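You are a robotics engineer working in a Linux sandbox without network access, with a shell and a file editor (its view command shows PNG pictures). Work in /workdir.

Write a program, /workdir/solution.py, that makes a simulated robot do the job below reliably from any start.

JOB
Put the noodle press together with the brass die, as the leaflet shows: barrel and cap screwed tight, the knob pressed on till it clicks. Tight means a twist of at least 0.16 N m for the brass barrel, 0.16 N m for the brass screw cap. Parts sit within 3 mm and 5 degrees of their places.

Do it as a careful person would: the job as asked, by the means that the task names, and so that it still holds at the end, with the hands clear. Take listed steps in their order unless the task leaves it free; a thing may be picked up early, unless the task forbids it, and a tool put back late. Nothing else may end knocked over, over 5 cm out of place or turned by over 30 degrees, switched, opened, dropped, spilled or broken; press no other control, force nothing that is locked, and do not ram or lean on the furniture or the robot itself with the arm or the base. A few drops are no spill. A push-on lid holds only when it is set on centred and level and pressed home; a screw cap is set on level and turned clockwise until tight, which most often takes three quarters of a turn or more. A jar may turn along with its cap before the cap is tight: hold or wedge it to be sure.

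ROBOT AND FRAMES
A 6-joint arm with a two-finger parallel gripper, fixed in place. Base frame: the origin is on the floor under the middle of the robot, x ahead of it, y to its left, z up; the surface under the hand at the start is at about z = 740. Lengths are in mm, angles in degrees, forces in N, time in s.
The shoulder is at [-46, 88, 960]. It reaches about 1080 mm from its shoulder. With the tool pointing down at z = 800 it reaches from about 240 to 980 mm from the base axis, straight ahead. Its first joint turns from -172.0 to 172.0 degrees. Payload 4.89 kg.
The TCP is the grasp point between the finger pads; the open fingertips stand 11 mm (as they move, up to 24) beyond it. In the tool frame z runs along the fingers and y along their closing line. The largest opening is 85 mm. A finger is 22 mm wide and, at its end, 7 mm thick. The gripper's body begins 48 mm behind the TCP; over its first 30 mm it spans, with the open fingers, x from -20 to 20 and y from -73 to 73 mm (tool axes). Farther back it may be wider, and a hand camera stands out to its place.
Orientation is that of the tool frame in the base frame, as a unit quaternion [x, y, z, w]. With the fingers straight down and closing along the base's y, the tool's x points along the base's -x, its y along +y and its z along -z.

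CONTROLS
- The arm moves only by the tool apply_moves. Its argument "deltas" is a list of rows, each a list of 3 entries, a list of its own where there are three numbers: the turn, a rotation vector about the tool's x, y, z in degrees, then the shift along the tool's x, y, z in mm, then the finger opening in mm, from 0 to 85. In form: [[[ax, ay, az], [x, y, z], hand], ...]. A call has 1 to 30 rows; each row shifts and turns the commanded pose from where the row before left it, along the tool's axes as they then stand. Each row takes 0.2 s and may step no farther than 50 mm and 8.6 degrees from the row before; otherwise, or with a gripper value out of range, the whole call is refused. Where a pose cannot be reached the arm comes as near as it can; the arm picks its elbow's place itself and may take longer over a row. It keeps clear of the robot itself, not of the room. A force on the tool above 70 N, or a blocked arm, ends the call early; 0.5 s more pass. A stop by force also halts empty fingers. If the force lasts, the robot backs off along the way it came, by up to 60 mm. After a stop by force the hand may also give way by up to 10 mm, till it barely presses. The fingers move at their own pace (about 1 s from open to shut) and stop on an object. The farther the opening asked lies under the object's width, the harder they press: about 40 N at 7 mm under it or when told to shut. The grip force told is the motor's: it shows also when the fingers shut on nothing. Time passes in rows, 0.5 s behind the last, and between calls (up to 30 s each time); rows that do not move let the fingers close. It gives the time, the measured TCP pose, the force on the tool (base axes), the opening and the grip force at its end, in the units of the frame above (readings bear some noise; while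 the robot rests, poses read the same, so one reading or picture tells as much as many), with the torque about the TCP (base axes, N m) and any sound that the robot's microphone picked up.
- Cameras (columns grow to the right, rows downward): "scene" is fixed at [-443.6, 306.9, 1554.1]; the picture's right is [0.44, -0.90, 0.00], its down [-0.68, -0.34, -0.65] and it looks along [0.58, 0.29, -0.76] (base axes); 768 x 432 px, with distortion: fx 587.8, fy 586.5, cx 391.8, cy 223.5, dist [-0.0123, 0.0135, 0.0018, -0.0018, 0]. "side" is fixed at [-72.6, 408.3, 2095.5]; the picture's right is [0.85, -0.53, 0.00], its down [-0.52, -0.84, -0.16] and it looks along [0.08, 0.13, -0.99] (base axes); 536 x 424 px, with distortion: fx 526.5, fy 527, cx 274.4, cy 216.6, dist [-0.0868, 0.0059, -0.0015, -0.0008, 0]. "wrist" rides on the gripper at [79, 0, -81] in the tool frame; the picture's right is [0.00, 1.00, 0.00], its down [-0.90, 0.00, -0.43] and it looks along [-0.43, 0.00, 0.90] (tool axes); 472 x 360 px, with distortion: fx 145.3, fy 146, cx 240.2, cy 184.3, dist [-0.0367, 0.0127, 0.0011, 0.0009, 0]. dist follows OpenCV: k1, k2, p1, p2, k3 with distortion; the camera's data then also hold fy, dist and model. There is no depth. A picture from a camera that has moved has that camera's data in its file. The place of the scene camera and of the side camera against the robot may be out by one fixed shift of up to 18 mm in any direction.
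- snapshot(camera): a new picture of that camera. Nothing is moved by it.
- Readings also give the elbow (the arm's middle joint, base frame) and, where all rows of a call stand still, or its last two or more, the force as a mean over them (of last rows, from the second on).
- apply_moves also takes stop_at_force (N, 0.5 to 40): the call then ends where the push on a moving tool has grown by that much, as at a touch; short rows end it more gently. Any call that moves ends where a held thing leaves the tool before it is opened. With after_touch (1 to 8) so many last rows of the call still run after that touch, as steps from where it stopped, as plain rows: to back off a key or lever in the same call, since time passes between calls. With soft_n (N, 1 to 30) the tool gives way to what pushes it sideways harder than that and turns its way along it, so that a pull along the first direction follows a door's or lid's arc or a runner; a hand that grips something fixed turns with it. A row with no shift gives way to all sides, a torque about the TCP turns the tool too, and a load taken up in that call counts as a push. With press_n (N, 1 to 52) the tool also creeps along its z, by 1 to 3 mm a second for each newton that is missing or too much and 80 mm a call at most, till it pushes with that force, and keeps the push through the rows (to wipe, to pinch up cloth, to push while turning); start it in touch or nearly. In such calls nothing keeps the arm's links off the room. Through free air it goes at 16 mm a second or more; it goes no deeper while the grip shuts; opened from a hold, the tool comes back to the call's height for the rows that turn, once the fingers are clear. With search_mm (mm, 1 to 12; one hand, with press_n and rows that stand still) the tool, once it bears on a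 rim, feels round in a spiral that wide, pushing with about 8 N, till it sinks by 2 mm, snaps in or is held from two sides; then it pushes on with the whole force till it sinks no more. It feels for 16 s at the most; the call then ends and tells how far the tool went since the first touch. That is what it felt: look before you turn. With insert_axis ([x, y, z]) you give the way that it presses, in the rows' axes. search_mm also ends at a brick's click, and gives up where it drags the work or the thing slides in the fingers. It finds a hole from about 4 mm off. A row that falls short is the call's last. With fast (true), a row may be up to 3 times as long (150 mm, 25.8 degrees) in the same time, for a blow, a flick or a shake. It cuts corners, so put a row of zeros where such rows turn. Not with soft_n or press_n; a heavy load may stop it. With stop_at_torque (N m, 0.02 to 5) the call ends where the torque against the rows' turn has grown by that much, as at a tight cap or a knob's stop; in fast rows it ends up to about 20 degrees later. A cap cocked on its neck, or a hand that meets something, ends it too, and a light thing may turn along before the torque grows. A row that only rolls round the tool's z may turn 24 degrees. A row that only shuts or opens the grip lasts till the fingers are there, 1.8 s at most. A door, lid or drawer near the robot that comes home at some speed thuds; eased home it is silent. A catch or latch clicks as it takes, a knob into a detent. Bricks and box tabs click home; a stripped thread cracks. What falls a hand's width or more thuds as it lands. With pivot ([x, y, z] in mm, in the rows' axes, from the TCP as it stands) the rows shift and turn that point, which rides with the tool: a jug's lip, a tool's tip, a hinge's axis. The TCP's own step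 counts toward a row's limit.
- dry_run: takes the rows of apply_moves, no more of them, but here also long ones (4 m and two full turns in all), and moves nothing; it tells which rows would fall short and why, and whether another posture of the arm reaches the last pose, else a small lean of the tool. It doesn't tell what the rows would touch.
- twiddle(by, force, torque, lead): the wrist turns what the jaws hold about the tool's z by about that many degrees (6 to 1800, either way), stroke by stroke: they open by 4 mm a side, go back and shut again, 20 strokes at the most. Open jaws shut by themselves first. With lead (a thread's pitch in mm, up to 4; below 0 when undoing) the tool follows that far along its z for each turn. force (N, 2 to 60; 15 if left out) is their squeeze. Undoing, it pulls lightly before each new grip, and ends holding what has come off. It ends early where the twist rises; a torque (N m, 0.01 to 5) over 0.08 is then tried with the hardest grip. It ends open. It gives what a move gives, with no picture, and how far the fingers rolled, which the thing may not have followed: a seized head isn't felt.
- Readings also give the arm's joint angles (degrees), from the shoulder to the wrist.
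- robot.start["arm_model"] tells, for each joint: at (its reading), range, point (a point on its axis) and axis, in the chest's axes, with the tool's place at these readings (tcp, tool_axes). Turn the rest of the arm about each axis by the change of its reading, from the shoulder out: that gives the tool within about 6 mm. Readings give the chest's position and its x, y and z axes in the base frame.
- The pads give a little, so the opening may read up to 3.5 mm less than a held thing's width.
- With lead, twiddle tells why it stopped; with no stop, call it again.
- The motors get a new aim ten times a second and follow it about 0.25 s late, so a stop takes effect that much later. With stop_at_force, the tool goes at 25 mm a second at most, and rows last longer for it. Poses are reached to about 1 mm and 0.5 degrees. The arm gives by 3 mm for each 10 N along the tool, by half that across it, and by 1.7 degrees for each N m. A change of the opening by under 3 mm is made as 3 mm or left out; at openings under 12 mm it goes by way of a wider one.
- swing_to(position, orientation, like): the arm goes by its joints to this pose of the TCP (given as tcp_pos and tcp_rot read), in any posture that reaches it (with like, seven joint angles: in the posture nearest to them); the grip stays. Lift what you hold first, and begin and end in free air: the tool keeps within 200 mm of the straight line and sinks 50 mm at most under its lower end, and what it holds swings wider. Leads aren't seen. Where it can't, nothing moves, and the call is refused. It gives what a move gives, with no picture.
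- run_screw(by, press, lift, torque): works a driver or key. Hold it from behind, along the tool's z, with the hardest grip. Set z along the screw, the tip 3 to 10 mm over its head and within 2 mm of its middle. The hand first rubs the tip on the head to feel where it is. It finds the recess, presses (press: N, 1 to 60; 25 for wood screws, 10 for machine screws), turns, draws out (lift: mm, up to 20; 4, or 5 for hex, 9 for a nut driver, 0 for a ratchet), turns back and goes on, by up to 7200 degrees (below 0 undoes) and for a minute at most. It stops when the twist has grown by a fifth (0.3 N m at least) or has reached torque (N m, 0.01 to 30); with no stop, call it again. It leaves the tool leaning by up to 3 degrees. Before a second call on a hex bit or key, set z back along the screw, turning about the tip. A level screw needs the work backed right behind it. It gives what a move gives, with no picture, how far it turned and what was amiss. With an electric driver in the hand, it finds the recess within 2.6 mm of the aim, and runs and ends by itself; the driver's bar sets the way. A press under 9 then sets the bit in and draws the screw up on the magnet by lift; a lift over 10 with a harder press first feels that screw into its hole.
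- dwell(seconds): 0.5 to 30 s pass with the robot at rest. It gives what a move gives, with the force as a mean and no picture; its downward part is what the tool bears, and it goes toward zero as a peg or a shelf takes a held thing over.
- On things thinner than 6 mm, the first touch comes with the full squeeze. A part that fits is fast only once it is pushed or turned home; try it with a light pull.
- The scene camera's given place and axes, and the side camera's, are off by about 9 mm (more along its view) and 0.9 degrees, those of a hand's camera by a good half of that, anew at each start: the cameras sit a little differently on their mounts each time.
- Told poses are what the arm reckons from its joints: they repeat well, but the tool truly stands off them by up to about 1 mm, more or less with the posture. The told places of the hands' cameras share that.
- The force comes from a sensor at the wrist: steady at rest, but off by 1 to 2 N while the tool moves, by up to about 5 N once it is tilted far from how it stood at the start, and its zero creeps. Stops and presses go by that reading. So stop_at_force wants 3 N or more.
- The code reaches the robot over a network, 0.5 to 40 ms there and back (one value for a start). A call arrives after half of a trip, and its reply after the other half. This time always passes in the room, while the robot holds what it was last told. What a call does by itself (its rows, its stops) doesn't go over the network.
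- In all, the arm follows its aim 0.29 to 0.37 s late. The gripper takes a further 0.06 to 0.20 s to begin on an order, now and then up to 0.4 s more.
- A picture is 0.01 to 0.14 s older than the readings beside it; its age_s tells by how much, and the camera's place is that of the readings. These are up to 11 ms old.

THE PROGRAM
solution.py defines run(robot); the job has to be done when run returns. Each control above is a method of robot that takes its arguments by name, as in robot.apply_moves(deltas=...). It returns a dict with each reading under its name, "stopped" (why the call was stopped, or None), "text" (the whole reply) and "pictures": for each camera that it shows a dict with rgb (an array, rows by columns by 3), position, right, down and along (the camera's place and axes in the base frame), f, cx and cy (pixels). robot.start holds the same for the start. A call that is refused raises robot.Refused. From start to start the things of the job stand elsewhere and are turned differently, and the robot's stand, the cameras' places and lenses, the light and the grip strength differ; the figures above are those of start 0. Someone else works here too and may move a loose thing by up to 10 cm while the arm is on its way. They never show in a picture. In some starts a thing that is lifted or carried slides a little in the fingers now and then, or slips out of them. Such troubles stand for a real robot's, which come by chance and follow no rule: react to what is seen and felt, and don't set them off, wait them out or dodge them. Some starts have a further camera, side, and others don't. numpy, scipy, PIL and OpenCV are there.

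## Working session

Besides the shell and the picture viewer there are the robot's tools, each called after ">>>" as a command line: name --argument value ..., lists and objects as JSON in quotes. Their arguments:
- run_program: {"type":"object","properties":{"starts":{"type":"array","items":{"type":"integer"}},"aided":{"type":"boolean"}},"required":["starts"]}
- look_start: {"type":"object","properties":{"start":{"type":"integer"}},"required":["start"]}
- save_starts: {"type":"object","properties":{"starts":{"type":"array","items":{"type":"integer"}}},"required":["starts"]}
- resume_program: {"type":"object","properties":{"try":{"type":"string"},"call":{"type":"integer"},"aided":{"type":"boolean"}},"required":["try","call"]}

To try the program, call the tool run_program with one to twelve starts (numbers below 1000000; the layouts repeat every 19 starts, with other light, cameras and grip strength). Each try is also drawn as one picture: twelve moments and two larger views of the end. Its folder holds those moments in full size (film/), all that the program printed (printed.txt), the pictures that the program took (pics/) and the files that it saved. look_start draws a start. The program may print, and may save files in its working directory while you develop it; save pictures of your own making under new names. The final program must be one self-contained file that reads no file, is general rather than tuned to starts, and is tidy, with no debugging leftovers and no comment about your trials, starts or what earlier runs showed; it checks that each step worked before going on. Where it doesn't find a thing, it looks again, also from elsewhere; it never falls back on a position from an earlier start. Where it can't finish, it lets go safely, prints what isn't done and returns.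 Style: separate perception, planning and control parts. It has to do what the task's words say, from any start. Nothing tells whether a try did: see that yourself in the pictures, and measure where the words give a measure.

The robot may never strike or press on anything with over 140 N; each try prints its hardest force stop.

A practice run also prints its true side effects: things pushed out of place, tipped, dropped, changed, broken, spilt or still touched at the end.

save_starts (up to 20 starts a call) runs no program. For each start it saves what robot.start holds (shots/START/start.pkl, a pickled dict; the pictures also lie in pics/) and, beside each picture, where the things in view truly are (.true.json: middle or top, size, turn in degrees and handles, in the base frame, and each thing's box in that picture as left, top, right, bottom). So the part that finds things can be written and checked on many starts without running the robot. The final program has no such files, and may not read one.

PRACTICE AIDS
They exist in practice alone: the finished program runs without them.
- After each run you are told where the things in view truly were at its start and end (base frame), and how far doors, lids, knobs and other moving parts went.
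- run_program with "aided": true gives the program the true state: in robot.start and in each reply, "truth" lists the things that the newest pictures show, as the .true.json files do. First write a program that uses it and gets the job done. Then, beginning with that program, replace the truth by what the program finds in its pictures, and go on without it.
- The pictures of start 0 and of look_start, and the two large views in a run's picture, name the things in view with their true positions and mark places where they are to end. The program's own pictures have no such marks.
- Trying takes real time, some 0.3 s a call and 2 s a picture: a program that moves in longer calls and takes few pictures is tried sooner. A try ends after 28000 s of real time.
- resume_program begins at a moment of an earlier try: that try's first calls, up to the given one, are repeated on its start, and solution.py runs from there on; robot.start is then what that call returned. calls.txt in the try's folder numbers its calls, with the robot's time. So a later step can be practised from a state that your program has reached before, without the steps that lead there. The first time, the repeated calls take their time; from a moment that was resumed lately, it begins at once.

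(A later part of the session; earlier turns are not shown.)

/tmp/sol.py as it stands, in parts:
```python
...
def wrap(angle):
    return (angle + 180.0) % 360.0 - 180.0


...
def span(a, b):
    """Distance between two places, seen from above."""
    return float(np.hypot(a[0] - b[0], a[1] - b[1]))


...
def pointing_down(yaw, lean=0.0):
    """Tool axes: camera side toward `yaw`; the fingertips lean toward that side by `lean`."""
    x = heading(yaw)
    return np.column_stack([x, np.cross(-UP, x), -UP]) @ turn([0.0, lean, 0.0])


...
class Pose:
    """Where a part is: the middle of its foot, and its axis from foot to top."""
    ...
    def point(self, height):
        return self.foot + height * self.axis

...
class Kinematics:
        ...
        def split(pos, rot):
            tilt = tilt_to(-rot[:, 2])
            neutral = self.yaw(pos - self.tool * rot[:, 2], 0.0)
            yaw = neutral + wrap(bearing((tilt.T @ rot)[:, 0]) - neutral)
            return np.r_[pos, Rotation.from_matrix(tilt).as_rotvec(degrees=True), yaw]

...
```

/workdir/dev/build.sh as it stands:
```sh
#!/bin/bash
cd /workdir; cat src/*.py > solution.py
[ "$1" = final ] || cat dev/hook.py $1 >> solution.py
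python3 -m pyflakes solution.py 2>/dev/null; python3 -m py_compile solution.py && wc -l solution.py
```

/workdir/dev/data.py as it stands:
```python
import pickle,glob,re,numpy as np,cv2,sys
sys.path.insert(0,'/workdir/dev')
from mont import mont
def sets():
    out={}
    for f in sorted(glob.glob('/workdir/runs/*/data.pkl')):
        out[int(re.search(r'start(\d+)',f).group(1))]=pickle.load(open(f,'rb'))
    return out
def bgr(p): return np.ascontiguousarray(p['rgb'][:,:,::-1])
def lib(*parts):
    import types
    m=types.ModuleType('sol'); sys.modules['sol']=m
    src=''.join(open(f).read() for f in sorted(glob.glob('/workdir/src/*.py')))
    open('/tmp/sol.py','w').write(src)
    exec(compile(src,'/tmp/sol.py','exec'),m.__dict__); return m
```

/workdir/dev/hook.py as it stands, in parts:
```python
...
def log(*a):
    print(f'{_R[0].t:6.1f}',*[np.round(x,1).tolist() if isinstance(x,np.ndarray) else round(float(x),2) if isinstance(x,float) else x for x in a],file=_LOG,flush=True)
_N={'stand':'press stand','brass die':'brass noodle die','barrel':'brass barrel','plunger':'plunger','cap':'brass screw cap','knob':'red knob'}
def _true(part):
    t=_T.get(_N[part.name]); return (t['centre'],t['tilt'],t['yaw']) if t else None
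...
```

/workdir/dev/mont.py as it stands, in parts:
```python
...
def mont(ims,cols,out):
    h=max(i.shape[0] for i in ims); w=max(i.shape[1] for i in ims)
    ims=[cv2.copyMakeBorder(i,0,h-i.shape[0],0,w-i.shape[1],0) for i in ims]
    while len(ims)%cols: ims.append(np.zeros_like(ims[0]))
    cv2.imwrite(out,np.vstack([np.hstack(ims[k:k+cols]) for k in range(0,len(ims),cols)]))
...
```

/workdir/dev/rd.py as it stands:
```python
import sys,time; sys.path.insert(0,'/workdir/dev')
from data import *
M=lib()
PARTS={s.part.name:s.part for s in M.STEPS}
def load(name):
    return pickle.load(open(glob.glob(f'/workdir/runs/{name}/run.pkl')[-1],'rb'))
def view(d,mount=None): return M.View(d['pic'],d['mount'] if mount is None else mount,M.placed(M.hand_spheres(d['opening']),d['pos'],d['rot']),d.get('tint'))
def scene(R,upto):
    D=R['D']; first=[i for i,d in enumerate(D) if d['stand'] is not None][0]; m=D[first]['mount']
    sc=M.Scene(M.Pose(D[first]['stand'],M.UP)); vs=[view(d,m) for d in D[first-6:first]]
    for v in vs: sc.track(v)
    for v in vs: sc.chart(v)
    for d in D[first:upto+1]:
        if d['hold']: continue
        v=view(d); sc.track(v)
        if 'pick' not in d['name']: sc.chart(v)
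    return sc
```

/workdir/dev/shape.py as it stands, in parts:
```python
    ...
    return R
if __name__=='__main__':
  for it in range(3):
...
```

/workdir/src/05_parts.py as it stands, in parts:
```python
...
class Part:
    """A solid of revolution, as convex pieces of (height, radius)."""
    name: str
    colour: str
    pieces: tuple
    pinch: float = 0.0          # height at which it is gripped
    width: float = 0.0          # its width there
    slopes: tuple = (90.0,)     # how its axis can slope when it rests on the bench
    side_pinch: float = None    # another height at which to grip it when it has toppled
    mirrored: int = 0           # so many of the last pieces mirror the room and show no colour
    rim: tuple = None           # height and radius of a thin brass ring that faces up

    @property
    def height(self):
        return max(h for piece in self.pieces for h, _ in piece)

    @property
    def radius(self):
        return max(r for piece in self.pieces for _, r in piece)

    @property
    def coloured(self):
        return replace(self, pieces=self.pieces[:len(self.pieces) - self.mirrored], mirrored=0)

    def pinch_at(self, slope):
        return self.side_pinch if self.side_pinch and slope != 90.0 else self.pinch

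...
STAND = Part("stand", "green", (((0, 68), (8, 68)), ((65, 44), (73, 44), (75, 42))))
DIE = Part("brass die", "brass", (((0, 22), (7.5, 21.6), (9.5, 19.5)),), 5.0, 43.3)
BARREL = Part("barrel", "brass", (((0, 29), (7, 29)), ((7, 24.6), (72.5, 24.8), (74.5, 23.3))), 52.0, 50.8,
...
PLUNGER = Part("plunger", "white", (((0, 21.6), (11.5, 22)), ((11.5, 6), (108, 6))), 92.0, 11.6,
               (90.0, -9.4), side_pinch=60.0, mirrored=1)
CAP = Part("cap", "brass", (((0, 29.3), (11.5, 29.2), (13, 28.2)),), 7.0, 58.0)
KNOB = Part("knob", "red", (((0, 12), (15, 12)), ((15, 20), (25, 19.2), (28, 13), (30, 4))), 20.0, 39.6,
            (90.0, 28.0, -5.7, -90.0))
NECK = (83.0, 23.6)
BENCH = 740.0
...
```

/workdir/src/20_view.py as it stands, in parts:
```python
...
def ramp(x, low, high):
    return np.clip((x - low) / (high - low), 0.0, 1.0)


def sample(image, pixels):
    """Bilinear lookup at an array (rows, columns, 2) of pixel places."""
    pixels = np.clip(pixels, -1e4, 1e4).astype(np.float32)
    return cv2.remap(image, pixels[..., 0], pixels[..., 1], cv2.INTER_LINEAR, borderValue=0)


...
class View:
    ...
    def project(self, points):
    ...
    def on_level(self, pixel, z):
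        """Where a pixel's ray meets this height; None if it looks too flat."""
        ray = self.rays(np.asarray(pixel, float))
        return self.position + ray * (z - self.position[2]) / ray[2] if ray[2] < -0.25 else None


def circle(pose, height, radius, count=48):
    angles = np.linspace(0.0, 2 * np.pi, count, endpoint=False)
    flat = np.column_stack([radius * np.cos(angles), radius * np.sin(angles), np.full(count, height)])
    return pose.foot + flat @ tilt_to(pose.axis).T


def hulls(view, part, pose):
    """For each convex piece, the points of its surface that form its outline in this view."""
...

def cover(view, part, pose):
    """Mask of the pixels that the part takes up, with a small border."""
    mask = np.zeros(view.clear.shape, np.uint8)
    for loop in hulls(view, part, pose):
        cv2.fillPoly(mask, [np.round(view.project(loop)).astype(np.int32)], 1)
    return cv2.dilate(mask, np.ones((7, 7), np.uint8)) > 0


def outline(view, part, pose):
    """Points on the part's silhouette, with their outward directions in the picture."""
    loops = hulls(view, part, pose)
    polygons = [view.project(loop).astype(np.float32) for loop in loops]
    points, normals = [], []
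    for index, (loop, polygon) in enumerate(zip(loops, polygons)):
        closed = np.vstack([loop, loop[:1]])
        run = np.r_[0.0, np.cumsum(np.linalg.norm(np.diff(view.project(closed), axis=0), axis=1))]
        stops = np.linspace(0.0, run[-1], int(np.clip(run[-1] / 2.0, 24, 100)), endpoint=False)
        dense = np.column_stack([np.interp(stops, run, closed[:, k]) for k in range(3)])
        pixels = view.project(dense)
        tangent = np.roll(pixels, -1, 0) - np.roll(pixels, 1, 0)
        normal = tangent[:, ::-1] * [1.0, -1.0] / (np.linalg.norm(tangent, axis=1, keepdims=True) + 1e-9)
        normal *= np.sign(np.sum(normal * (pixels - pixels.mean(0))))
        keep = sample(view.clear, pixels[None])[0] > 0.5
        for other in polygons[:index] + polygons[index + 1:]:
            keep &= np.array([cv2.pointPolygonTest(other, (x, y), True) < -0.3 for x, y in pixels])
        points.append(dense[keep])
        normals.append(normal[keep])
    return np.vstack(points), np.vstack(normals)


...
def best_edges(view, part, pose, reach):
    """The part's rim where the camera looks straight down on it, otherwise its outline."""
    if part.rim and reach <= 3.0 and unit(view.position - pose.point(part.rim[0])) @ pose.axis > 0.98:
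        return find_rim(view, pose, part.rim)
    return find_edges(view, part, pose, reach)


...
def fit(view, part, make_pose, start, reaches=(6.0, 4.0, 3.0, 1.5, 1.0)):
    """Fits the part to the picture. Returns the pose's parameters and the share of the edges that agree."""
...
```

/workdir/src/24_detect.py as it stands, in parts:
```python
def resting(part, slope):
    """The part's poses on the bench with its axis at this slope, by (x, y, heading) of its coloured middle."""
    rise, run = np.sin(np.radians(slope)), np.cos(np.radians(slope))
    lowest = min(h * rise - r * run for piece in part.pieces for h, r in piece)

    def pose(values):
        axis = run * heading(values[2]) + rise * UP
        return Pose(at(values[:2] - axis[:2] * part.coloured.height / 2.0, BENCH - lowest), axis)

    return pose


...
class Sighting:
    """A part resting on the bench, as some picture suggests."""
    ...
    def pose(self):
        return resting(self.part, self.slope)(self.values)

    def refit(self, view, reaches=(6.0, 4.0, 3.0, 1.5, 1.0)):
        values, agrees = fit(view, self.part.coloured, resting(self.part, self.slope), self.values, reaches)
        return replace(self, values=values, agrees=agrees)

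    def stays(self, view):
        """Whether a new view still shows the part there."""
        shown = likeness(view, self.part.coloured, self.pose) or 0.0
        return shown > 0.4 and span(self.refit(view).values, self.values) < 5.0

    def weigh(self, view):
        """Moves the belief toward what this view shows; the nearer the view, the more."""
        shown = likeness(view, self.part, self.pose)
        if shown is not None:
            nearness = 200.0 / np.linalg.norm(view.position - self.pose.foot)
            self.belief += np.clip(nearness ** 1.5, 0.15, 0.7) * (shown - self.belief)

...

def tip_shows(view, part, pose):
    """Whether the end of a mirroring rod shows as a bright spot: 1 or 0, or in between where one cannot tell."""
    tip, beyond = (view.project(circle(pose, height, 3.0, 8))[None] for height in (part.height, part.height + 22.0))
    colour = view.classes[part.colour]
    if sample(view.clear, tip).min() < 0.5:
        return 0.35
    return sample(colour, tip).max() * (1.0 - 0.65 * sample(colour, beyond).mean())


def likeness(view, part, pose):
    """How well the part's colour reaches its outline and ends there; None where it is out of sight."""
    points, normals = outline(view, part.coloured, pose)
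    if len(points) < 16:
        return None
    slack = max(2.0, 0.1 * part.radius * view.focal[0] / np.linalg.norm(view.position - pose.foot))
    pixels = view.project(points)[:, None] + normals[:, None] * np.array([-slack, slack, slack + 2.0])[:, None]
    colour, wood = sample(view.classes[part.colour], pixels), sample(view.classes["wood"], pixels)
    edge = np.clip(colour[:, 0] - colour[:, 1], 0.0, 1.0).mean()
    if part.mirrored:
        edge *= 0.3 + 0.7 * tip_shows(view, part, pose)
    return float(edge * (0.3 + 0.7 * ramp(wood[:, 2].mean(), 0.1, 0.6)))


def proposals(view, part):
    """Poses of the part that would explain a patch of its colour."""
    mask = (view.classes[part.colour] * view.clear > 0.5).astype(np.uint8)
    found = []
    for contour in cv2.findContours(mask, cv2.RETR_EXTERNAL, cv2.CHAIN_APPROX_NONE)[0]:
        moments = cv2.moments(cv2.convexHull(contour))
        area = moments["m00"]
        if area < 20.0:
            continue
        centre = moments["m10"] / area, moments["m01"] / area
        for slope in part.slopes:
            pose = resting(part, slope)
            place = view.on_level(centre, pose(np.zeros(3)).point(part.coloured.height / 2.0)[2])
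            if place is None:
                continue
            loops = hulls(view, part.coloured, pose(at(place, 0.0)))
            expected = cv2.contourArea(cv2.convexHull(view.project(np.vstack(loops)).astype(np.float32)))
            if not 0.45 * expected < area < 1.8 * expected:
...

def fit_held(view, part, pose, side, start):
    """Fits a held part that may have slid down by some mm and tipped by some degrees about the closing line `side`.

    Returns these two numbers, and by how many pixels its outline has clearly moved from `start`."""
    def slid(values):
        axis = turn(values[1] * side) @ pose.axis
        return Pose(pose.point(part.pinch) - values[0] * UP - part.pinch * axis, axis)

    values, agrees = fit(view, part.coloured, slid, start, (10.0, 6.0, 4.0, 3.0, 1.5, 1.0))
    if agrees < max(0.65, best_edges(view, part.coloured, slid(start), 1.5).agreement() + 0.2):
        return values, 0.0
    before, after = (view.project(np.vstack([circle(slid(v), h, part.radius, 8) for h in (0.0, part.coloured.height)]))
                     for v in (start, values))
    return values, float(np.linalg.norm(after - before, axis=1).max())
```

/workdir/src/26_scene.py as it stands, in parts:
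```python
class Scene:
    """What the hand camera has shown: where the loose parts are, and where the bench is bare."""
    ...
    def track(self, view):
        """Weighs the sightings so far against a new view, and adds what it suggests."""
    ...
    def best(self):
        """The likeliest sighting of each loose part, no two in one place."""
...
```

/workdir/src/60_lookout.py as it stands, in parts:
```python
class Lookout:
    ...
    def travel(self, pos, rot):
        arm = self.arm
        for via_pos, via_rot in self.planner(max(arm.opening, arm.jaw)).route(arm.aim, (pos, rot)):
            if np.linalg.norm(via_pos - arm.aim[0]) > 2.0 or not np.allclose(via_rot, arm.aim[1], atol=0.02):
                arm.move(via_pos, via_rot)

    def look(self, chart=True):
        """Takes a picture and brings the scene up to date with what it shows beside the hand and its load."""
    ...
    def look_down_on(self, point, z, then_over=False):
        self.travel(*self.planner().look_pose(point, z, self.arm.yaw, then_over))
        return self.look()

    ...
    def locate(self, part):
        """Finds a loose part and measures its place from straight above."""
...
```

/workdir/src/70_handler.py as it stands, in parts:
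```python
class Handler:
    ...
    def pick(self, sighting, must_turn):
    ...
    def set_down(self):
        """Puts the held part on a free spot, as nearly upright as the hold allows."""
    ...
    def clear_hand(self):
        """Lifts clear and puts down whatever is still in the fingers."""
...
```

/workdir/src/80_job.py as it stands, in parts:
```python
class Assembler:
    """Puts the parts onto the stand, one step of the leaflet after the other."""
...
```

```bash
cd /workdir && grep -v "   #.*stop_at_force" runs/015_start46/log.txt | cut -c1-190
```

```text
  29.2 get_bearings #18 p9 [-3.0, -2.3, 2.7, 0.2, -0.0, 0.0] [46.9, 748.9, 740.0] ([46.0, 749.0, 781.0], 0, -9.0) {'stand': 0.98, 'brass die': 0.98, 'knob': 0.96, 'barrel': 0.89, 'cap': 0.85
  41.0 locate #21 p10 cap 90.0 [76.0, 515.5, 0.0] 1.0 ([76.0, 516.0, 747.0], 0, 161.0)
  51.4    # 28 apply_moves {} [76.2, 515.4, 788.7] F [-1.1, -1.1, -0.4] Tz -0.01 o 46.5 stopped in row 6: the held thing left the tool; the commande []
  51.4 pick #28 p12 TROUBLE the cap slipped out of the fingers
  57.9 search #33 p13 cap 180.0
  63.1 locate #36 p14 cap 90.0 [75.5, 515.3, 0.0] 1.0 ([75.0, 515.0, 747.0], 0, 161.0)
  73.6 pick #43 p16 58.3 [-0.0, 0.0, 24.0] pitch 0.09 spin 0.0
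  93.4 DROPPED cap 55 ([-176.0, 500.0, 747.0], 0, -86.0) p17
 110.6 locate #61 p21 cap 90.0 [-175.6, 500.4, 0.0] 1.0 ([-176.0, 500.0, 747.0], 0, -86.0)
 121.2 pick #68 p23 58.0 [0.5, -0.0, 24.1] pitch -0.1 spin -0.1
 121.2 RESULT cap tilt 0 OK ([-175.0, 500.0, 772.0], 0, -86.0)
 131.6 set_down #73 p23 [-193.6, 508.9, 788.5] 90.0 [-193.1, 508.9, 472.8]
 137.2 locate #77 p24 brass die 90.0 [-2.2, 606.2, 0.0] 1.0 ([-3.0, 606.0, 745.0], 0, 103.0)
 146.8 pick #84 p26 44.0 [0.7, -0.0, 27.0] pitch 0.09 spin -0.2
 148.1    # 85 apply_moves {} [-2.4, 606.4, 836.0] F [-0.8, 0.3, 0.1] Tz -0.01 o 31.3 stopped in row 4: the held thing left the tool; the commande []
 154.4 locate #90 p27 knob -90.0 [116.3, 613.8, 0.0] 0.98 ([116.0, 614.0, 755.0], 0, -43.0)
 167.2 pick #97 p29 39.7 [-13.9, 0.0, 8.2] pitch 137.49 spin 21.2
 183.4 set_down #102 p29 [135.0, 595.2, 815.5] -5.7 [126.9, 588.9, 220.4]
 188.5 locate #105 p30 knob -5.7 [132.3, 589.8, 40.9] 1.0 ([131.0, 590.0, 760.0], 96, -49.0)
 202.0 pick #112 p32 39.7 [13.3, 0.0, 26.3] pitch -41.87 spin 12.9
 214.8 set_down #117 p32 [160.2, 583.9, 805.7] 90.0 [166.9, 588.9, 396.8]
 219.8 locate #120 p33 knob 90.0 [167.2, 588.6, 396.8] 1.0 ([166.0, 589.0, 755.0], 0, -53.0)
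 230.6 pick #127 p35 39.7 [-0.2, -0.0, 30.8] pitch -0.0 spin 0.1
 244.5 DROPPED knob 30 ([146.0, 529.0, 755.0], 180, -71.0) p36
 261.4 locate #145 p40 knob -90.0 [146.7, 528.7, 0.0] 1.0 ([146.0, 529.0, 755.0], 180, -71.0)
 273.6 pick #152 p42 39.7 [13.1, 0.0, 8.1] pitch -137.84 spin -0.2
 290.3 set_down #157 p42 [156.6, 546.1, 816.2] -5.7 [166.9, 548.9, 375.1]
 295.8 locate #160 p43 knob -5.7 [167.2, 548.6, 372.0] 0.96 ([166.0, 549.0, 760.0], 96, -85.0)
 309.9 pick #167 p45 39.1 [13.4, 0.0, 26.5] pitch -41.93 spin 25.1
 322.8 set_down #172 p45 [159.5, 546.6, 806.0] 90.0 [166.9, 548.9, 375.1]
 328.3 locate #175 p46 knob 90.0 [168.1, 548.3, 375.1] 1.0 ([167.0, 549.0, 755.0], 0, -30.0)
 339.1 pick #182 p48 39.7 [0.5, -0.0, 31.8] pitch 0.12 spin 0.6
 339.1 RESULT knob tilt 180 OK ([167.0, 548.0, 789.0], 0, -30.0)
 350.9 set_down #188 p48 [166.8, 549.2, 805.9] 90.0 [166.9, 548.9, 435.1]
 358.2 locate #192 p49 plunger 90.0 [301.6, 857.7, 0.0] 1.0 ([301.0, 858.0, 794.0], 0, -91.0)
 368.1 pick #199 p51 12.1 [0.1, -0.0, 104.3] pitch -0.09 spin 90.2
 387.4 DROPPED plunger 40 ([158.0, 766.0, 754.0], 99, 51.0) p52
 413.4 locate #222 p57 plunger 90.0 [-118.2, 695.6, 0.0] 0.68 ([158.0, 766.0, 754.0], 99, 51.0)
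 421.9 pick #227 p58 TROUBLE the fingers missed the plunger
 428.0 locate #232 p59 plunger 90.0 [-118.4, 695.3, 0.0] 0.74 ([158.0, 766.0, 754.0], 99, 51.0)
 436.5 pick #237 p60 TROUBLE the fingers missed the plunger
 465.6 search #252 p66 plunger 180.0
 494.7 search #264 p72 plunger 330.0
 502.7 locate #267 p73 plunger 90.0 [-118.5, 695.3, 0.0] 0.74 ([158.0, 766.0, 754.0], 99, 51.0)
 511.3 pick #272 p74 TROUBLE the fingers missed the plunger
 514.5 RESULT plunger tilt 99 FAIL ([158.0, 766.0, 754.0], 99, 51.0)
 519.4 cpu 61.18
```

```bash
cd /workdir/dev && cat > crops.py <<'E'
from rd import *
def crop(d,c,mm,size=170,label='',cls=None):
    v=view(d); c=np.array(c,float); p=v.project(c); dist=np.linalg.norm(v.position-c)
    if not(10<p[0]<460 and 10<p[1]<350 and v.clear[int(p[1]),int(p[0])]>.5): return None
    r=int(mm*145/dist)+3; out=[]
    for src in [bgr(d['pic'])]+([cv2.merge([(v.classes[k]*255).astype(np.uint8) for k in cls])] if cls else []):
        im=cv2.copyMakeBorder(src,200,200,200,200,0)[int(p[1])+200-r:int(p[1])+200+r,int(p[0])+200-r:int(p[0])+200+r]
        im=cv2.resize(im,(size,size),interpolation=cv2.INTER_CUBIC); cv2.putText(im,f'{label} {dist:.0f}',(2,12),0,.45,(255,255,0),1); out.append(im)
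    return np.vstack(out)
E
cat > t54.py <<'E'
from crops import *
D=load('015_start46')['D']; ims=[]
for i in (52,53,54,55,56,61): ims.append(crop(D[i],D[i]['truth']['plunger']['centre'],75,250,i,('white','wood','wood')))
a=np.hstack([i for i in ims if i is not None])
ims=[crop(D[i],D[i]['truth']['red knob']['centre'],32,150,i) for i in (26,27,28,36,37,38,39,41)]+[crop(D[i],[-120,695,745],32,150,i) for i in (57,58)]
mont([a,np.hstack([i for i in ims if i is not None])],1,'/workdir/v/a.png'); im=cv2.imread('/workdir/v/a.png'); cv2.imwrite('/workdir/v/a.png',im[:650])
E
python3 t54.py
```

```text
(no output)
```

View /workdir/v/a.png

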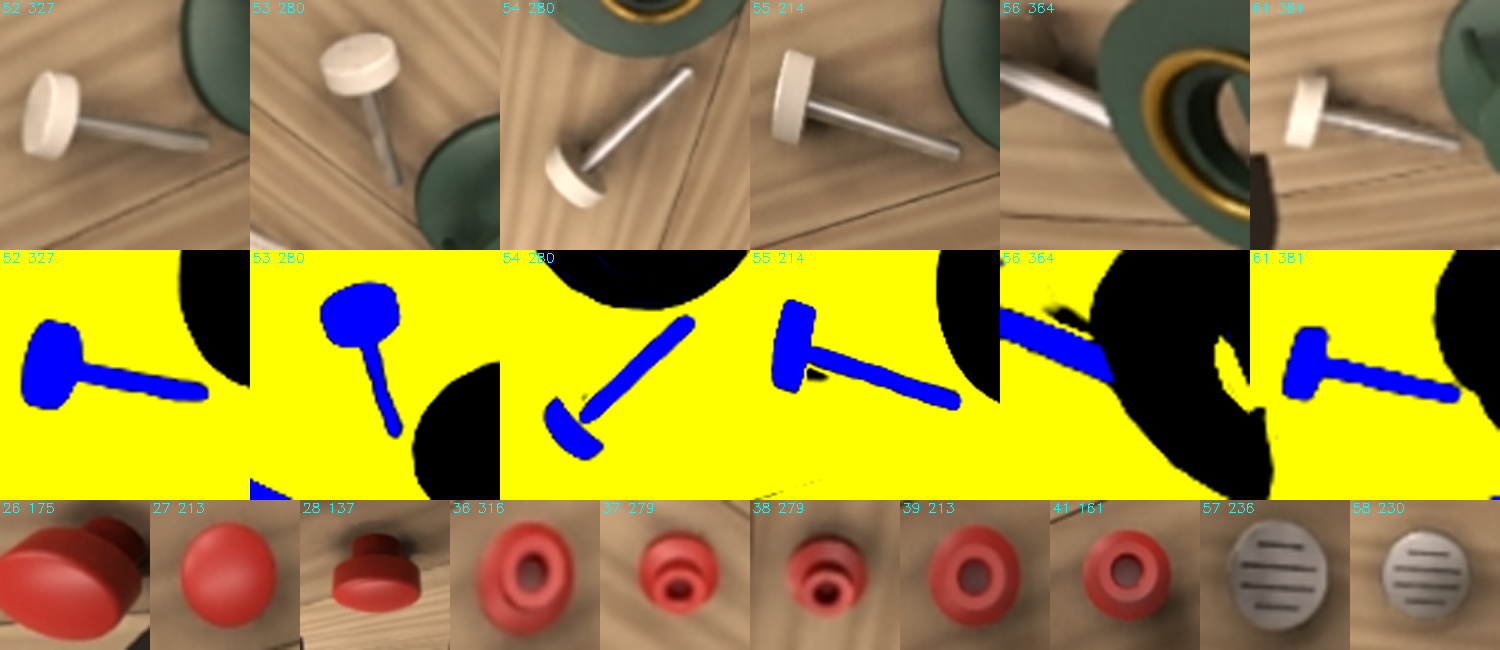

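```bash
cd /workdir && python3 - <<'E'
def sub(f,a,b):
    s=open(f).read(); assert a in s,(f,a); open(f,'w').write(s.replace(a,b,1))
def cut(f,a,b,new):
    s=open(f).read(); i=s.index(a); j=s.index(b,i) if b else len(s); open(f,'w').write(s[:i]+new+s[j:])
f='src/05_parts.py'
sub(f,'''    mirrored: int = 0           # so many of the last pieces mirror the room and show no colour
''','''    rod: bool = False           # its last piece is a bright rod, which mirrors the bench when upright
    socket: bool = False        # its foot has a dark hole
''')
cut(f,'''    @property
    def coloured''','    def pinch_at','''    def showing(self, axis):
        """The pieces that show their colour when the axis points this way."""
        return replace(self, pieces=self.pieces[:-1]) if self.rod and axis[2] > 0.9 else self

''')
sub(f,'mirrored=1','rod=True')
sub(f,'(90.0, 28.0, -5.7, -90.0))','(90.0, 28.0, -5.7, -90.0), socket=True)')
sub(f,'5.0, 43.3)','5.0, 43.3, (90.0, 0.0))')
sub(f,'7.0, 58.0)','7.0, 58.0, (90.0, 0.0))')
f='src/20_view.py'
cut(f,'def cover(','def outline','''def cover(view, part, pose, border=3):
    """Mask of the pixels that the part takes up, with a border."""
    mask = np.zeros(view.clear.shape, np.uint8)
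    for loop in hulls(view, part, pose):
        cv2.fillPoly(mask, [np.round(view.project(loop)).astype(np.int32)], 1)
    return cv2.dilate(mask, np.ones((2 * border + 1,) * 2, np.uint8)) > 0


''')
f='src/24_detect.py'
sub(f,'''        return Pose(at(values[:2] - axis[:2] * part.coloured.height / 2.0, BENCH - lowest), axis)''',
'''        return Pose(at(values[:2] - axis[:2] * part.height / 2.0, BENCH - lowest), axis)''')
sub(f,'of its coloured middle','of its middle')
sub(f,'''    def refit(self, view, reaches=(6.0, 4.0, 3.0, 1.5, 1.0)):
        values, agrees = fit(view, self.part.coloured,''','''    @property
    def shape(self):
        return self.part.showing(self.pose.axis)

    def refit(self, view, reaches=(6.0, 4.0, 3.0, 1.5, 1.0)):
        values, agrees = fit(view, self.shape,''')
sub(f,'likeness(view, self.part.coloured, self.pose)','likeness(view, self.part, self.pose)')
cut(f,'def tip_shows','def fit_held','''def tip_shows(view, part, pose):
    """Whether the end of an upright rod stands out as a spot: 1 or 0, or in between where one cannot tell."""
    tip, beyond = (view.project(circle(pose, height, 3.5, 8))[None] for height in (part.height, part.height + 22.0))
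    if sample(view.clear, tip).min() < 0.5:
        return 0.35
    return max(sample(mask, tip).max() * (1.0 - 0.65 * sample(mask, beyond).mean())
               for mask in (view.classes[part.colour], 1.0 - view.classes["wood"]))


def socket_shows(view, part, pose):
    """Whether there is a dark hole in the middle of the end that faces up."""
    end = part.height if pose.axis[2] > 0.0 else 0.0
    middle, ring = (sample(view.rgb, view.project(circle(pose, end, r, 12))[None])[..., 0].mean() for r in (3.0, 9.0))
    return ramp(1.0 - middle / (ring + 1.0), 0.12, 0.3)


def marks_agree(view, part, pose):
    """How well the small marks show that tell a standing part from its look-alikes."""
    if part.rod and pose.axis[2] > 0.9:
        return tip_shows(view, part, pose)
    if part.socket and abs(pose.axis[2]) > 0.9:
        return abs(float(pose.axis[2] > 0.0) - socket_shows(view, part, pose))
    return 1.0


def likeness(view, part, pose):
    """How well the part's colour reaches its outline and ends there; None where it is out of sight."""
    shape = part.showing(pose.axis)
    points, normals = outline(view, shape, pose)
    if len(points) < 16:
        return None
    slack = max(2.0, 0.1 * part.radius * view.focal[0] / np.linalg.norm(view.position - pose.foot))
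    pixels = view.project(points)[:, None] + normals[:, None] * np.array([-slack, slack, slack + 2.0])[:, None]
    colour, wood = sample(view.classes[part.colour], pixels), sample(view.classes["wood"], pixels)
    edge = np.clip(colour[:, 0] - colour[:, 1], 0.0, 1.0).mean()
    on_bench = ramp(wood[:, 2].mean(), 0.1, 0.6)
    return float(edge * (0.3 + 0.7 * marks_agree(view, part, pose)) * (0.3 + 0.7 * on_bench))


def area_and_centre(pixels):
    moments = cv2.moments(cv2.convexHull(pixels.astype(np.float32)))
    area = max(moments["m00"], 1e-6)
    return area, np.array([moments["m10"], moments["m01"]]) / area


def laid_over(view, part, slope, angle, centre):
    """The sighting whose outline is centred on this pixel, and that outline's area; None if there is none."""
    sighting = Sighting(part, slope, angle * UP)
    level = sighting.pose.point(sighting.shape.height / 2.0)[2]
    place = view.on_level(centre, level)
    if place is None:
        return None, 0.0
    sighting.values = at(place, angle)
    area, middle = area_and_centre(view.project(np.vstack(hulls(view, sighting.shape, sighting.pose))))
    shown = view.on_level(middle, level)
    sighting.values = at(place if shown is None else 2.0 * place - shown, angle)
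    return sighting, area


def best_headings(view, part, slope, contour):
    """The lying sighting that best covers a patch, and the best one that points the other way."""
    patch = cv2.drawContours(np.zeros(view.clear.shape, np.uint8), [contour], 0, 1, -1) > 0
    centre, rated = area_and_centre(contour)[1], []
    for angle in range(0, 360, 15):
        sighting = laid_over(view, part, slope, angle, centre)[0]
        mask = cover(view, part, sighting.pose, 0)
        rated.append((np.count_nonzero(mask & patch) / np.count_nonzero(mask | patch), sighting))
    rated.sort(key=lambda item: -item[0])
    opposite = next(item for item in rated if abs(wrap(item[1].values[2] - rated[0][1].values[2])) > 120.0)
    return [sighting for overlap, sighting in (rated[0], opposite) if overlap > 0.45]


def proposals(view, part):
    """Poses of the part that would explain a patch of its colour."""
    mask = (view.classes[part.colour] * view.clear > 0.5).astype(np.uint8)
    found = []
    for contour, slope in product(cv2.findContours(mask, cv2.RETR_EXTERNAL, cv2.CHAIN_APPROX_NONE)[0], part.slopes):
        area, centre = area_and_centre(contour)
        if area < 20.0:
            continue
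        rough = [laid_over(view, part, slope, angle, centre) for angle in ((0,) if abs(slope) == 90.0 else (0, 60, 120))]
        if not any(0.45 * expected < area < 1.8 * expected for _, expected in rough):
            continue
        for start in [rough[0][0]] if abs(slope) == 90.0 else best_headings(view, part, slope, contour):
            sighting = start.refit(view, (5.0, 3.0, 1.5))
            if (likeness(view, part, sighting.pose) or 0.0) > 0.3:
                found.append(sighting)
    return found


''')
s=open(f).read()
s=s.replace('''    values, agrees = fit(view, part.coloured, slid,''','''    shape = part.showing(pose.axis)
    values, agrees = fit(view, shape, slid,''').replace('best_edges(view, part.coloured,','best_edges(view, shape,').replace('(0.0, part.coloured.height)','(0.0, shape.height)')
open(f,'w').write(s)
E
grep -n "coloured\|mirrored" src/*.py; cat > dev/replay.py <<'E'
from rd import *
N={'stand':'press stand','brass die':'brass noodle die','barrel':'brass barrel','plunger':'plunger','cap':'brass screw cap','knob':'red knob'}
def replay(name,upto=None,start=0):
    """track all pictures; report wrong best sightings"""
    R=load(name); D=R['D']; firsts=[i for i,d in enumerate(D) if d['stand'] is not None]
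    if not firsts: return
    first=firsts[0]; m=D[first]['mount']; tint=D[first].get('tint')
    sc=M.Scene(M.Pose(D[first]['stand'],M.UP)); t0=time.time()
    idx=list(range(first-6,first+1)) if not start else list(range(start,upto+1))
    for i in idx:
        D[i]['tint']=tint; sc.track(view(D[i],m))
        if i==idx[-1] or i==first-1:
            out=[]
            for p in sc.loose:
                s=sc.best().get(p); t=D[i]['truth'].get(N[p.name])
                if s is None: out.append(f'{p.name}:NONE'); continue
                bad=t and (M.span(s.values,t['centre'])>10 or abs(90-s.slope-t['tilt'])>12)
                rival=max([o.belief for o in sc.sightings if o.part is p and o is not s and not(abs(o.slope)==90 and o.slope==s.slope and M.span(o.values,s.values)<15)],default=0)
                out.append(f"{p.name[-4:]} {s.belief:.2f}/{rival:.2f}"+(f' BAD {s.slope} {np.round(s.values)} {t["centre"]}' if bad else ''))
            print(name[-7:],i,*out,f'{time.time()-t0:.1f}s')
    return sc
if __name__=='__main__':
    for f in sorted(glob.glob(f'/workdir/runs/{sys.argv[1]}/run.pkl')): replay(f.split('/')[-2])
E
cd dev; python3 replay.py '01[35]*'; python3 -c "
from replay import *
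replay('015_start46',55,52); replay('015_start46',39,36);replay('013_start44',40,35);replay('013_start38',56,50)"
```

```text
start29 8 tand 0.99/0.00  die 0.95/0.73 rrel 0.93/0.77 nger 0.89/0.31 cap 0.97/0.67 knob 0.98/0.94 BAD 28.0 [167. 610.  91.] [169.0, 610.0, 755.0] 9.4s
start29 9 tand 0.96/0.00  die 0.98/0.36 rrel 0.96/0.68 nger 0.89/0.31 cap 0.96/0.44 knob 0.88/0.77 10.5s
start38 8 tand 0.99/0.00  die 0.98/0.80 rrel 0.91/0.73 nger 0.38/0.37 cap 0.97/0.68 knob 0.73/0.71 10.1s
start38 9 tand 0.99/0.00  die 0.98/0.32 rrel 0.90/0.68 nger 0.72/0.38 BAD 90.0 [-169.  645.    0.] [154.0, 582.0, 794.0] cap 0.97/0.40 knob 0.73/0.71 11.2s
start39 8 tand 0.98/0.00  die 0.98/0.72 rrel 0.94/0.69 nger 0.43/0.37 cap 0.90/0.57 knob 0.83/0.77 11.3s
start39 9 tand 0.97/0.00  die 0.81/0.41 rrel 0.94/0.69 nger 0.53/0.28 cap 0.97/0.57 knob 0.83/0.77 12.4s
start40 8 tand 0.98/0.00  die 0.85/0.48 rrel 0.93/0.73 nger 0.60/0.41 cap 0.98/0.67 knob 0.95/0.88 BAD 28.0 [592. 384. 151.] [591.0, 382.0, 755.0] 9.2s
start40 9 tand 0.84/0.00  die 0.93/0.53 rrel 0.90/0.57 nger 0.60/0.48 cap 0.93/0.35 knob 0.95/0.88 BAD 28.0 [592. 384. 151.] [591.0, 382.0, 755.0] 10.6s
start42 8 tand 0.99/0.00  die 0.98/0.80 rrel 0.96/0.62 nger 0.56/0.43 cap 0.98/0.49 knob 0.85/0.71 9.9s
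start42 9 tand 0.99/0.00  die 0.97/0.45 rrel 0.97/0.71 nger 0.49/0.39 cap 0.98/0.47 knob 0.85/0.71 10.7s
start43 8 tand 0.97/0.00  die 0.94/0.65 rrel 0.92/0.72 nger 0.60/0.34 cap 0.94/0.54 knob 0.98/0.97 10.8s
start43 9 tand 0.85/0.00  die 0.79/0.46 rrel 0.90/0.53 nger 0.60/0.58 cap 0.94/0.54 knob 0.98/0.97 11.2s
start44 8 tand 0.99/0.00  die 0.94/0.82 rrel 0.93/0.77 nger 0.78/0.41 cap 0.96/0.66 knob 0.85/0.78 10.9s
start44 9 tand 0.98/0.00  die 0.86/0.28 rrel 0.94/0.75 nger 0.89/0.35 cap 0.96/0.43 knob 0.87/0.75 12.1s
start45 8 tand 0.98/0.00  die 0.92/0.67 rrel 0.85/0.66 nger 0.81/0.34 cap 0.87/0.38 knob 0.98/0.95 9.4s
start45 9 tand 0.94/0.00  die 0.88/0.44 rrel 0.93/0.74 nger 0.70/0.38 cap 0.92/0.35 knob 0.97/0.77 11.0s
start47 8 tand 0.99/0.00  die 0.66/0.31 rrel 0.95/0.65 nger 0.81/0.41 cap 0.99/0.39 knob 0.98/0.90 10.3s
start47 9 tand 0.88/0.00  die 0.89/0.32 rrel 0.95/0.65 nger 0.85/0.41 cap 0.99/0.40 knob 0.95/0.78 11.3s
start46 9 tand 0.98/0.00  die 0.98/0.84 rrel 0.88/0.67 nger 0.63/0.32 cap 0.85/0.43 knob 0.96/0.95 9.6s
start46 10 tand 0.92/0.00  die 0.99/0.49 rrel 0.83/0.57 nger 0.58/0.32 cap 0.93/0.27 knob 0.96/0.85 10.6s
start46 55 tand 0.97/0.00  die 0.82/0.43 barrel:NONE nger 0.81/0.30 cap 0.46/0.34 knob 0.81/0.70 6.3s
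start46 39 tand 0.78/0.00  die 0.95/0.68 barrel:NONE nger 0.50/0.48 cap 0.48/0.42 BAD 90.0 [-152.  786.    0.] [-194.0, 508.0, 747.0] knob 0.98/0.73 4.3s
start44 40 tand 0.69/0.00  die 0.32/0.31 BAD 0.0 [606. 700.  66.] [491.0, 516.0, 823.0] barrel:NONE nger 0.27/0.25 BAD 90.0 [374. 606.   0.] [490.0, 516.0, 882.0] cap:NONE knob 0.99/0.88 9.1s
start38 56 tand 0.64/0.00  die 0.29/0.17 BAD 0.0 [-53. 835. 259.] [10.0, 660.0, 823.0] barrel:NONE nger 0.29/0.00 BAD 90.0 [-170.  647.    0.] [10.0, 660.0, 882.0] cap:NONE knob 0.95/0.67 6.0s
```

```bash
cd /workdir/dev && cat > t55.py <<'E'
from rd import *
rows={'plunger':[], 'steel ribbon die':[]}
for f in sorted(glob.glob('/workdir/runs/01[235]*/run.pkl')):
    R=pickle.load(open(f,'rb')); D=R['D']; fs=[i for i,d in enumerate(D) if d['stand'] is not None]
    if not fs: continue
    m=D[fs[0]]['mount']; t0=D[fs[0]]['truth']
    for i,d in enumerate(D[fs[0]-6:fs[0]+22]):
        if d['hold']: continue
        v=view(d,m)
        for n in rows:
            t=d['truth'].get(n)
            if not t or t['tilt'] or t['centre'][2]>800 or np.linalg.norm(v.position-t['centre'])>380: continue
            P=M.Pose(M.at(t['centre'],740),M.UP); part=M.PLUNGER
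            if M.likeness(v,part,P) is None: continue
            tip,beyond=(v.project(M.circle(P,h,3.5,8))[None] for h in (108,130))
            if M.sample(v.clear,tip).min()<.5: continue
            mid=v.project(np.array([P.point(h) for h in np.linspace(60,100,6)]))[None]
            sep=np.linalg.norm(v.project(P.point(108))-v.project(P.point(11)))/ (22*145/np.linalg.norm(v.position-P.foot))
            w,nw=v.classes['white'],1-v.classes['wood']
            rows[n].append([sep]+[M.sample(k,tip).max()*(1-.65*M.sample(k,beyond).mean()) for k in (w,nw)]+[M.sample(v.classes['wood'],beyond).mean()])
for n,a in rows.items():
    a=np.array(a); print(n,len(a))
    for lo,hi in((0,.5),(.5,.8),(.8,1.2),(1.2,2),(2,9)):
        b=a[(a[:,0]>=lo)&(a[:,0]<hi)]
        if len(b): print('  sep',lo,hi,len(b),'white',np.round(np.percentile(b[:,1],[0,10,50,90,100]),2),'nonwood',np.round(np.percentile(b[:,2],[0,10,50,90,100]),2))
E
python3 t55.py
```

```text
plunger 72
  sep 0 0.5 12 white [0.35 0.35 0.35 0.35 0.35] nonwood [0.35 0.35 0.35 0.35 0.35]
  sep 0.8 1.2 6 white [0.68 0.69 0.73 0.76 0.76] nonwood [0.69 0.69 0.72 0.75 0.75]
  sep 1.2 2 3 white [0.85 0.86 0.93 0.95 0.96] nonwood [0.82 0.84 0.93 0.95 0.95]
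  sep 2 9 51 white [0.2  0.68 1.   1.   1.  ] nonwood [0.35 0.35 1.   1.   1.  ]
steel ribbon die 70
  sep 0 0.5 2 white [0.35 0.38 0.51 0.65 0.68] nonwood [0.35 0.35 0.35 0.35 0.35]
  sep 0.5 0.8 1 white [0.39 0.39 0.39 0.39 0.39] nonwood [0.38 0.38 0.38 0.38 0.38]
  sep 0.8 1.2 3 white [0.65 0.71 0.96 0.99 0.99] nonwood [0.64 0.7  0.96 0.99 0.99]
  sep 1.2 2 6 white [0.   0.   0.   0.07 0.13] nonwood [0.   0.   0.   0.08 0.13]
  sep 2 9 55 white [0.   0.   0.   0.   0.93] nonwood [0.   0.   0.   0.35 1.  ]
```

```bash
cd /workdir && python3 - <<'E'
def sub(f,a,b):
    s=open(f).read(); assert a in s,(f,a); open(f,'w').write(s.replace(a,b,1))
sub('src/24_detect.py','''    if sample(view.clear, tip).min() < 0.5:
        return 0.35
''','''    disc = view.project(circle(pose, 0.0, 1.3 * part.radius)).astype(np.float32)
    if sample(view.clear, tip).min() < 0.5 or cv2.pointPolygonTest(disc, tuple(tip[0].mean(axis=0)), False) > 0:
        return 0.35
''')
E
cat > dev/fliptest.py <<'E'


def _flips(self):
    arm,h,lo=self.arm,self.handler,self.lookout
    for part in (CAP,DIE):
        try:
            h.clear_hand()
            s=lo.locate(part); h.pick(replace(s,slope=-90.0),False); h.set_down()
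            exp=self.scene.sightings[0]
            s=lo.locate(part); log('EDGE',s.values,exp.values)
            if s.slope==0 and abs(wrap(s.values[2]-exp.values[2]))>90: s=replace(s,values=s.values+180*UP)
            h.pick(s,True); h.set_down(); arm.jaw=85
            lo.look_down_on(arm.pos,HIGH); t=_true(part); log('FLIPPED',t,f'p{len(_D)-1}')
            for k in range(3):
                rot=pointing_down(arm.kin.yaw(t[0],(-100,0,100)[k])); lo.travel(at(t[0],LOW-60)+0*rot[:,0],rot); lo.look()
            lo.look_down_on(t[0],LOW); log('shot',f'p{len(_D)-1}')
        except Trouble as e: log('FAIL',e)
Assembler.assemble=_flips
E
dev/build.sh dev/fliptest.py
```

```text
1631 solution.py
```

>>> run_program --starts '[39,42,43]' --aided true

```text
start 39: the program ran to its end; ended at 227 s after 107 calls; force stops 0; side effects: none; picture: runs/016_start39/film.png
truly, at the start (base frame, mm): press stand middle [-8.0, 781.0, 781.0], turned 12.0 degrees; brass noodle die middle [126.0, 673.0, 745.0], turned -88.0 degrees; plunger middle [297.0, 678.0, 794.0], turned 6.0 degrees; brass barrel middle [-78.0, 572.0, 768.0], turned -103.0 degrees; brass screw cap middle [130.0, 582.0, 747.0], turned -56.0 degrees; red knob middle [320.0, 830.0, 755.0], turned -144.0 degrees; steel ribbon die middle [-170.0, 745.0, 745.0], turned 0.0 degrees
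truly, at the end (base frame, mm): 
The noodle press is put together.

start 42: the program ran to its end; ended at 152 s after 69 calls; force stops 0; side effects: none; picture: runs/016_start42/film.png
truly, at the start (base frame, mm): press stand middle [7.0, 769.0, 781.0], turned 5.0 degrees; brass noodle die middle [-147.0, 670.0, 745.0], turned -30.0 degrees; plunger middle [186.0, 770.0, 794.0], turned -179.0 degrees; brass barrel middle [-192.0, 830.0, 768.0], turned -156.0 degrees; brass screw cap middle [170.0, 686.0, 747.0], turned 151.0 degrees; red knob middle [245.0, 732.0, 755.0], turned 89.0 degrees
truly, at the end (base frame, mm): 
The noodle press is put together.

start 43: the program ran to its end; ended at 246 s after 107 calls; force stops 0; side effects: none; picture: runs/016_start43/film.png
truly, at the start (base frame, mm): press stand middle [47.0, 783.0, 781.0], turned 7.0 degrees; brass noodle die middle [-132.0, 890.0, 745.0], turned -90.0 degrees; plunger middle [66.0, 595.0, 794.0], turned -150.0 degrees; brass barrel middle [-94.0, 661.0, 768.0], turned 129.0 degrees; brass screw cap middle [268.0, 852.0, 747.0], turned 119.0 degrees; red knob middle [168.0, 686.0, 755.0], turned -116.0 degrees; long green strip middle [418.0, 740.0, 764.0], turned 90.0 degrees; long green strip middle [454.0, 740.0, 764.0], turned 90.0 degrees; long green strip middle [490.0, 740.0, 764.0], turned 90.0 degrees
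truly, at the end (base frame, mm): 
The noodle press is put together.
```

```bash
cd /workdir && for s in 39 42 43; do echo == $s; grep -v "   #.*stop_at_force\|get_bear" runs/016_start$s/log.txt | cut -c1-170; done
```

```text
== 39
  44.5 locate #21 p10 cap 90.0 [129.3, 581.6, 0.0] 1.0 ([130.0, 582.0, 747.0], 0, -56.0)
  56.4 pick #28 p12 58.0 [-1.4, 0.0, 15.1] pitch -135.88 spin 0.0
  72.8 set_down #33 p12 [173.7, 575.5, 834.3] 0.0 [192.0, 580.2, 374.2]
  80.5 locate #38 p14 cap 90.0 [152.5, 580.7, 0.0] 0.78 ([154.0, 580.0, 747.0], 180, -57.0)
  80.5 EDGE [152.5, 580.7, 0.0] [192.0, 580.2, 374.2]
  91.3 pick #45 p16 58.3 [-0.3, -0.0, 24.1] pitch -0.06 spin 0.0
 100.7 set_down #49 p16 [192.7, 539.9, 789.2] 90.0 [192.0, 540.2, 432.3]
 105.0 FLIPPED ([192.0, 540.0, 747.0], 180, -52.0) p17
 126.9 shot p21
 130.8 locate #65 p22 brass die 90.0 [125.8, 672.7, 0.0] 1.0 ([126.0, 673.0, 745.0], 0, -88.0)
 142.1 pick #72 p24 43.2 [-2.0, 0.0, 21.0] pitch -135.99 spin 0.0
 158.0 set_down #77 p24 [135.8, 686.1, 819.7] 0.0 [152.0, 700.2, 401.6]
 163.3 locate #80 p25 brass die 0.0 [148.9, 701.6, 221.5] 0.95 ([126.0, 673.0, 745.0], 0, -88.0)
 163.3 EDGE [148.9, 701.6, 221.5] [152.0, 700.2, 401.6]
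 179.6 pick #87 p27 43.2 [2.7, 0.0, 13.5] pitch 45.81 spin -161.6
 192.9 set_down #92 p27 [157.3, 710.5, 785.4] 90.0 [152.0, 700.2, 421.6]
 198.2 FLIPPED ([126.0, 673.0, 745.0], 0, -88.0) p28
 222.5 shot p32
 226.9 cpu 33.42
== 42
  45.7 locate #21 p10 cap 90.0 [170.2, 685.1, 0.0] 1.0 ([170.0, 686.0, 747.0], 0, 151.0)
  57.7 pick #28 p12 58.5 [1.6, -0.0, 14.8] pitch 139.8 spin 10.0
  74.5 set_down #33 p12 [144.5, 614.8, 834.8] 0.0 [127.5, 608.8, 201.1]
  80.3 locate #36 p13 cap 0.0 [128.2, 605.6, 20.9] 1.0 ([128.0, 606.0, 769.0], 90, 111.0)
  80.3 EDGE [128.2, 605.6, 20.9] [127.5, 608.8, 201.1]
  94.8 pick #43 p15 57.5 [0.8, -0.0, 11.5] pitch 45.93 spin 56.4
 107.8 set_down #48 p15 [125.1, 618.2, 789.1] 90.0 [127.5, 608.8, 461.1]
 113.7 FLIPPED ([127.0, 609.0, 760.0], 180, -176.0) p16
 136.6 shot p20
 141.4 locate #64 p21 brass die 90.0 [-146.1, 669.1, 0.0] 1.0 ([-147.0, 670.0, 745.0], 0, -30.0)
 147.2 pick #67 p22 TROUBLE the brass die is not where it was seen
 147.2 FAIL the brass die is not where it was seen
 151.6 cpu 23.01
== 43
  43.8 locate #21 p10 cap 90.0 [268.2, 851.6, 0.0] 1.0 ([268.0, 852.0, 747.0], 0, 119.0)
  56.7 pick #28 p12 58.4 [-1.1, 0.0, 15.5] pitch -135.95 spin -101.8
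  73.0 set_down #33 p12 [261.2, 769.7, 834.9] 0.0 [247.6, 783.2, 497.0]
  79.2 locate #36 p13 cap 0.0 [246.0, 779.1, 317.0] 0.97 ([246.0, 779.0, 769.0], 90, 47.0)
  79.2 EDGE [246.0, 779.1, 317.0] [247.6, 783.2, 497.0]
  95.2 pick #43 p15 57.9 [0.2, 0.0, 11.3] pitch 46.14 spin 129.1
 110.0 set_down #48 p15 [239.8, 787.2, 788.8] 90.0 [247.6, 783.2, 517.0]
 116.2 FLIPPED ([248.0, 784.0, 760.0], 180, -153.0) p16
 139.3 shot p20
 144.6 locate #64 p21 brass die 90.0 [-131.0, 890.4, 0.0] 0.9 ([-132.0, 890.0, 745.0], 0, -90.0)
 157.0 pick #71 p23 42.9 [-2.9, -0.0, 22.0] pitch -135.76 spin 101.2
 177.9 set_down #77 p23 [-169.3, 539.9, 820.2] 0.0 [-192.4, 543.2, 532.0]
 184.2 locate #80 p24 brass die 0.0 [-190.5, 548.5, 172.8] 0.95 ([-132.0, 890.0, 745.0], 0, -90.0)
 184.2 EDGE [-190.5, 548.5, 172.8] [-192.4, 543.2, 532.0]
 199.2 pick #87 p26 43.5 [2.9, 0.0, 13.6] pitch 45.85 spin 131.7
 212.9 set_down #92 p26 [-204.4, 544.9, 785.5] 90.0 [-192.4, 543.2, 532.0]
 219.8 FLIPPED ([-132.0, 890.0, 745.0], 0, -90.0) p27
 241.0 shot p31
 245.9 cpu 36.55
```

```bash
cd /workdir/dev && cat > t56.py <<'E'
from crops import *
ims=[]
def row(n,idx,c,mm):
    D=load(n)['D']; r=[crop(D[i],c,mm,150,f'{n[-2:]}:{i}') for i in idx]; return [i if i is not None else np.zeros((150,150,3),np.uint8) for i in r]
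ims+=row('016_start39',(9,10,11),(130,582,747),36)+row('016_start39',(18,19,20,21),(192,540,747),36)+row('016_start39',(14,15),(154,580,747),36)
ims+=row('016_start42',(9,10,11),(170,686,747),36)+row('016_start42',(17,18,19,20),(127,609,747),36)+row('016_start42',(13,14),(128,606,769),36)
ims+=row('016_start43',(9,10,11),(268,852,747),36)+row('016_start43',(17,18,19,20),(248,784,747),36)+row('016_start43',(13,14),(246,779,769),36)
ims+=row('016_start39',(9,22,23),(126,673,745),28)+row('016_start39',(29,30,31,32),(152,700,745),28)+row('016_start39',(25,26),(149,701,762),28)
ims+=row('016_start43',(9,21,22),(-132,890,745),28)+row('016_start43',(27,28,29,31),(-192,543,745),28)+row('016_start43',(24,25),(-190,548,762),28)
mont(ims,9,'/workdir/v/a.png')
E
python3 t56.py
```

```text
(no output)
```

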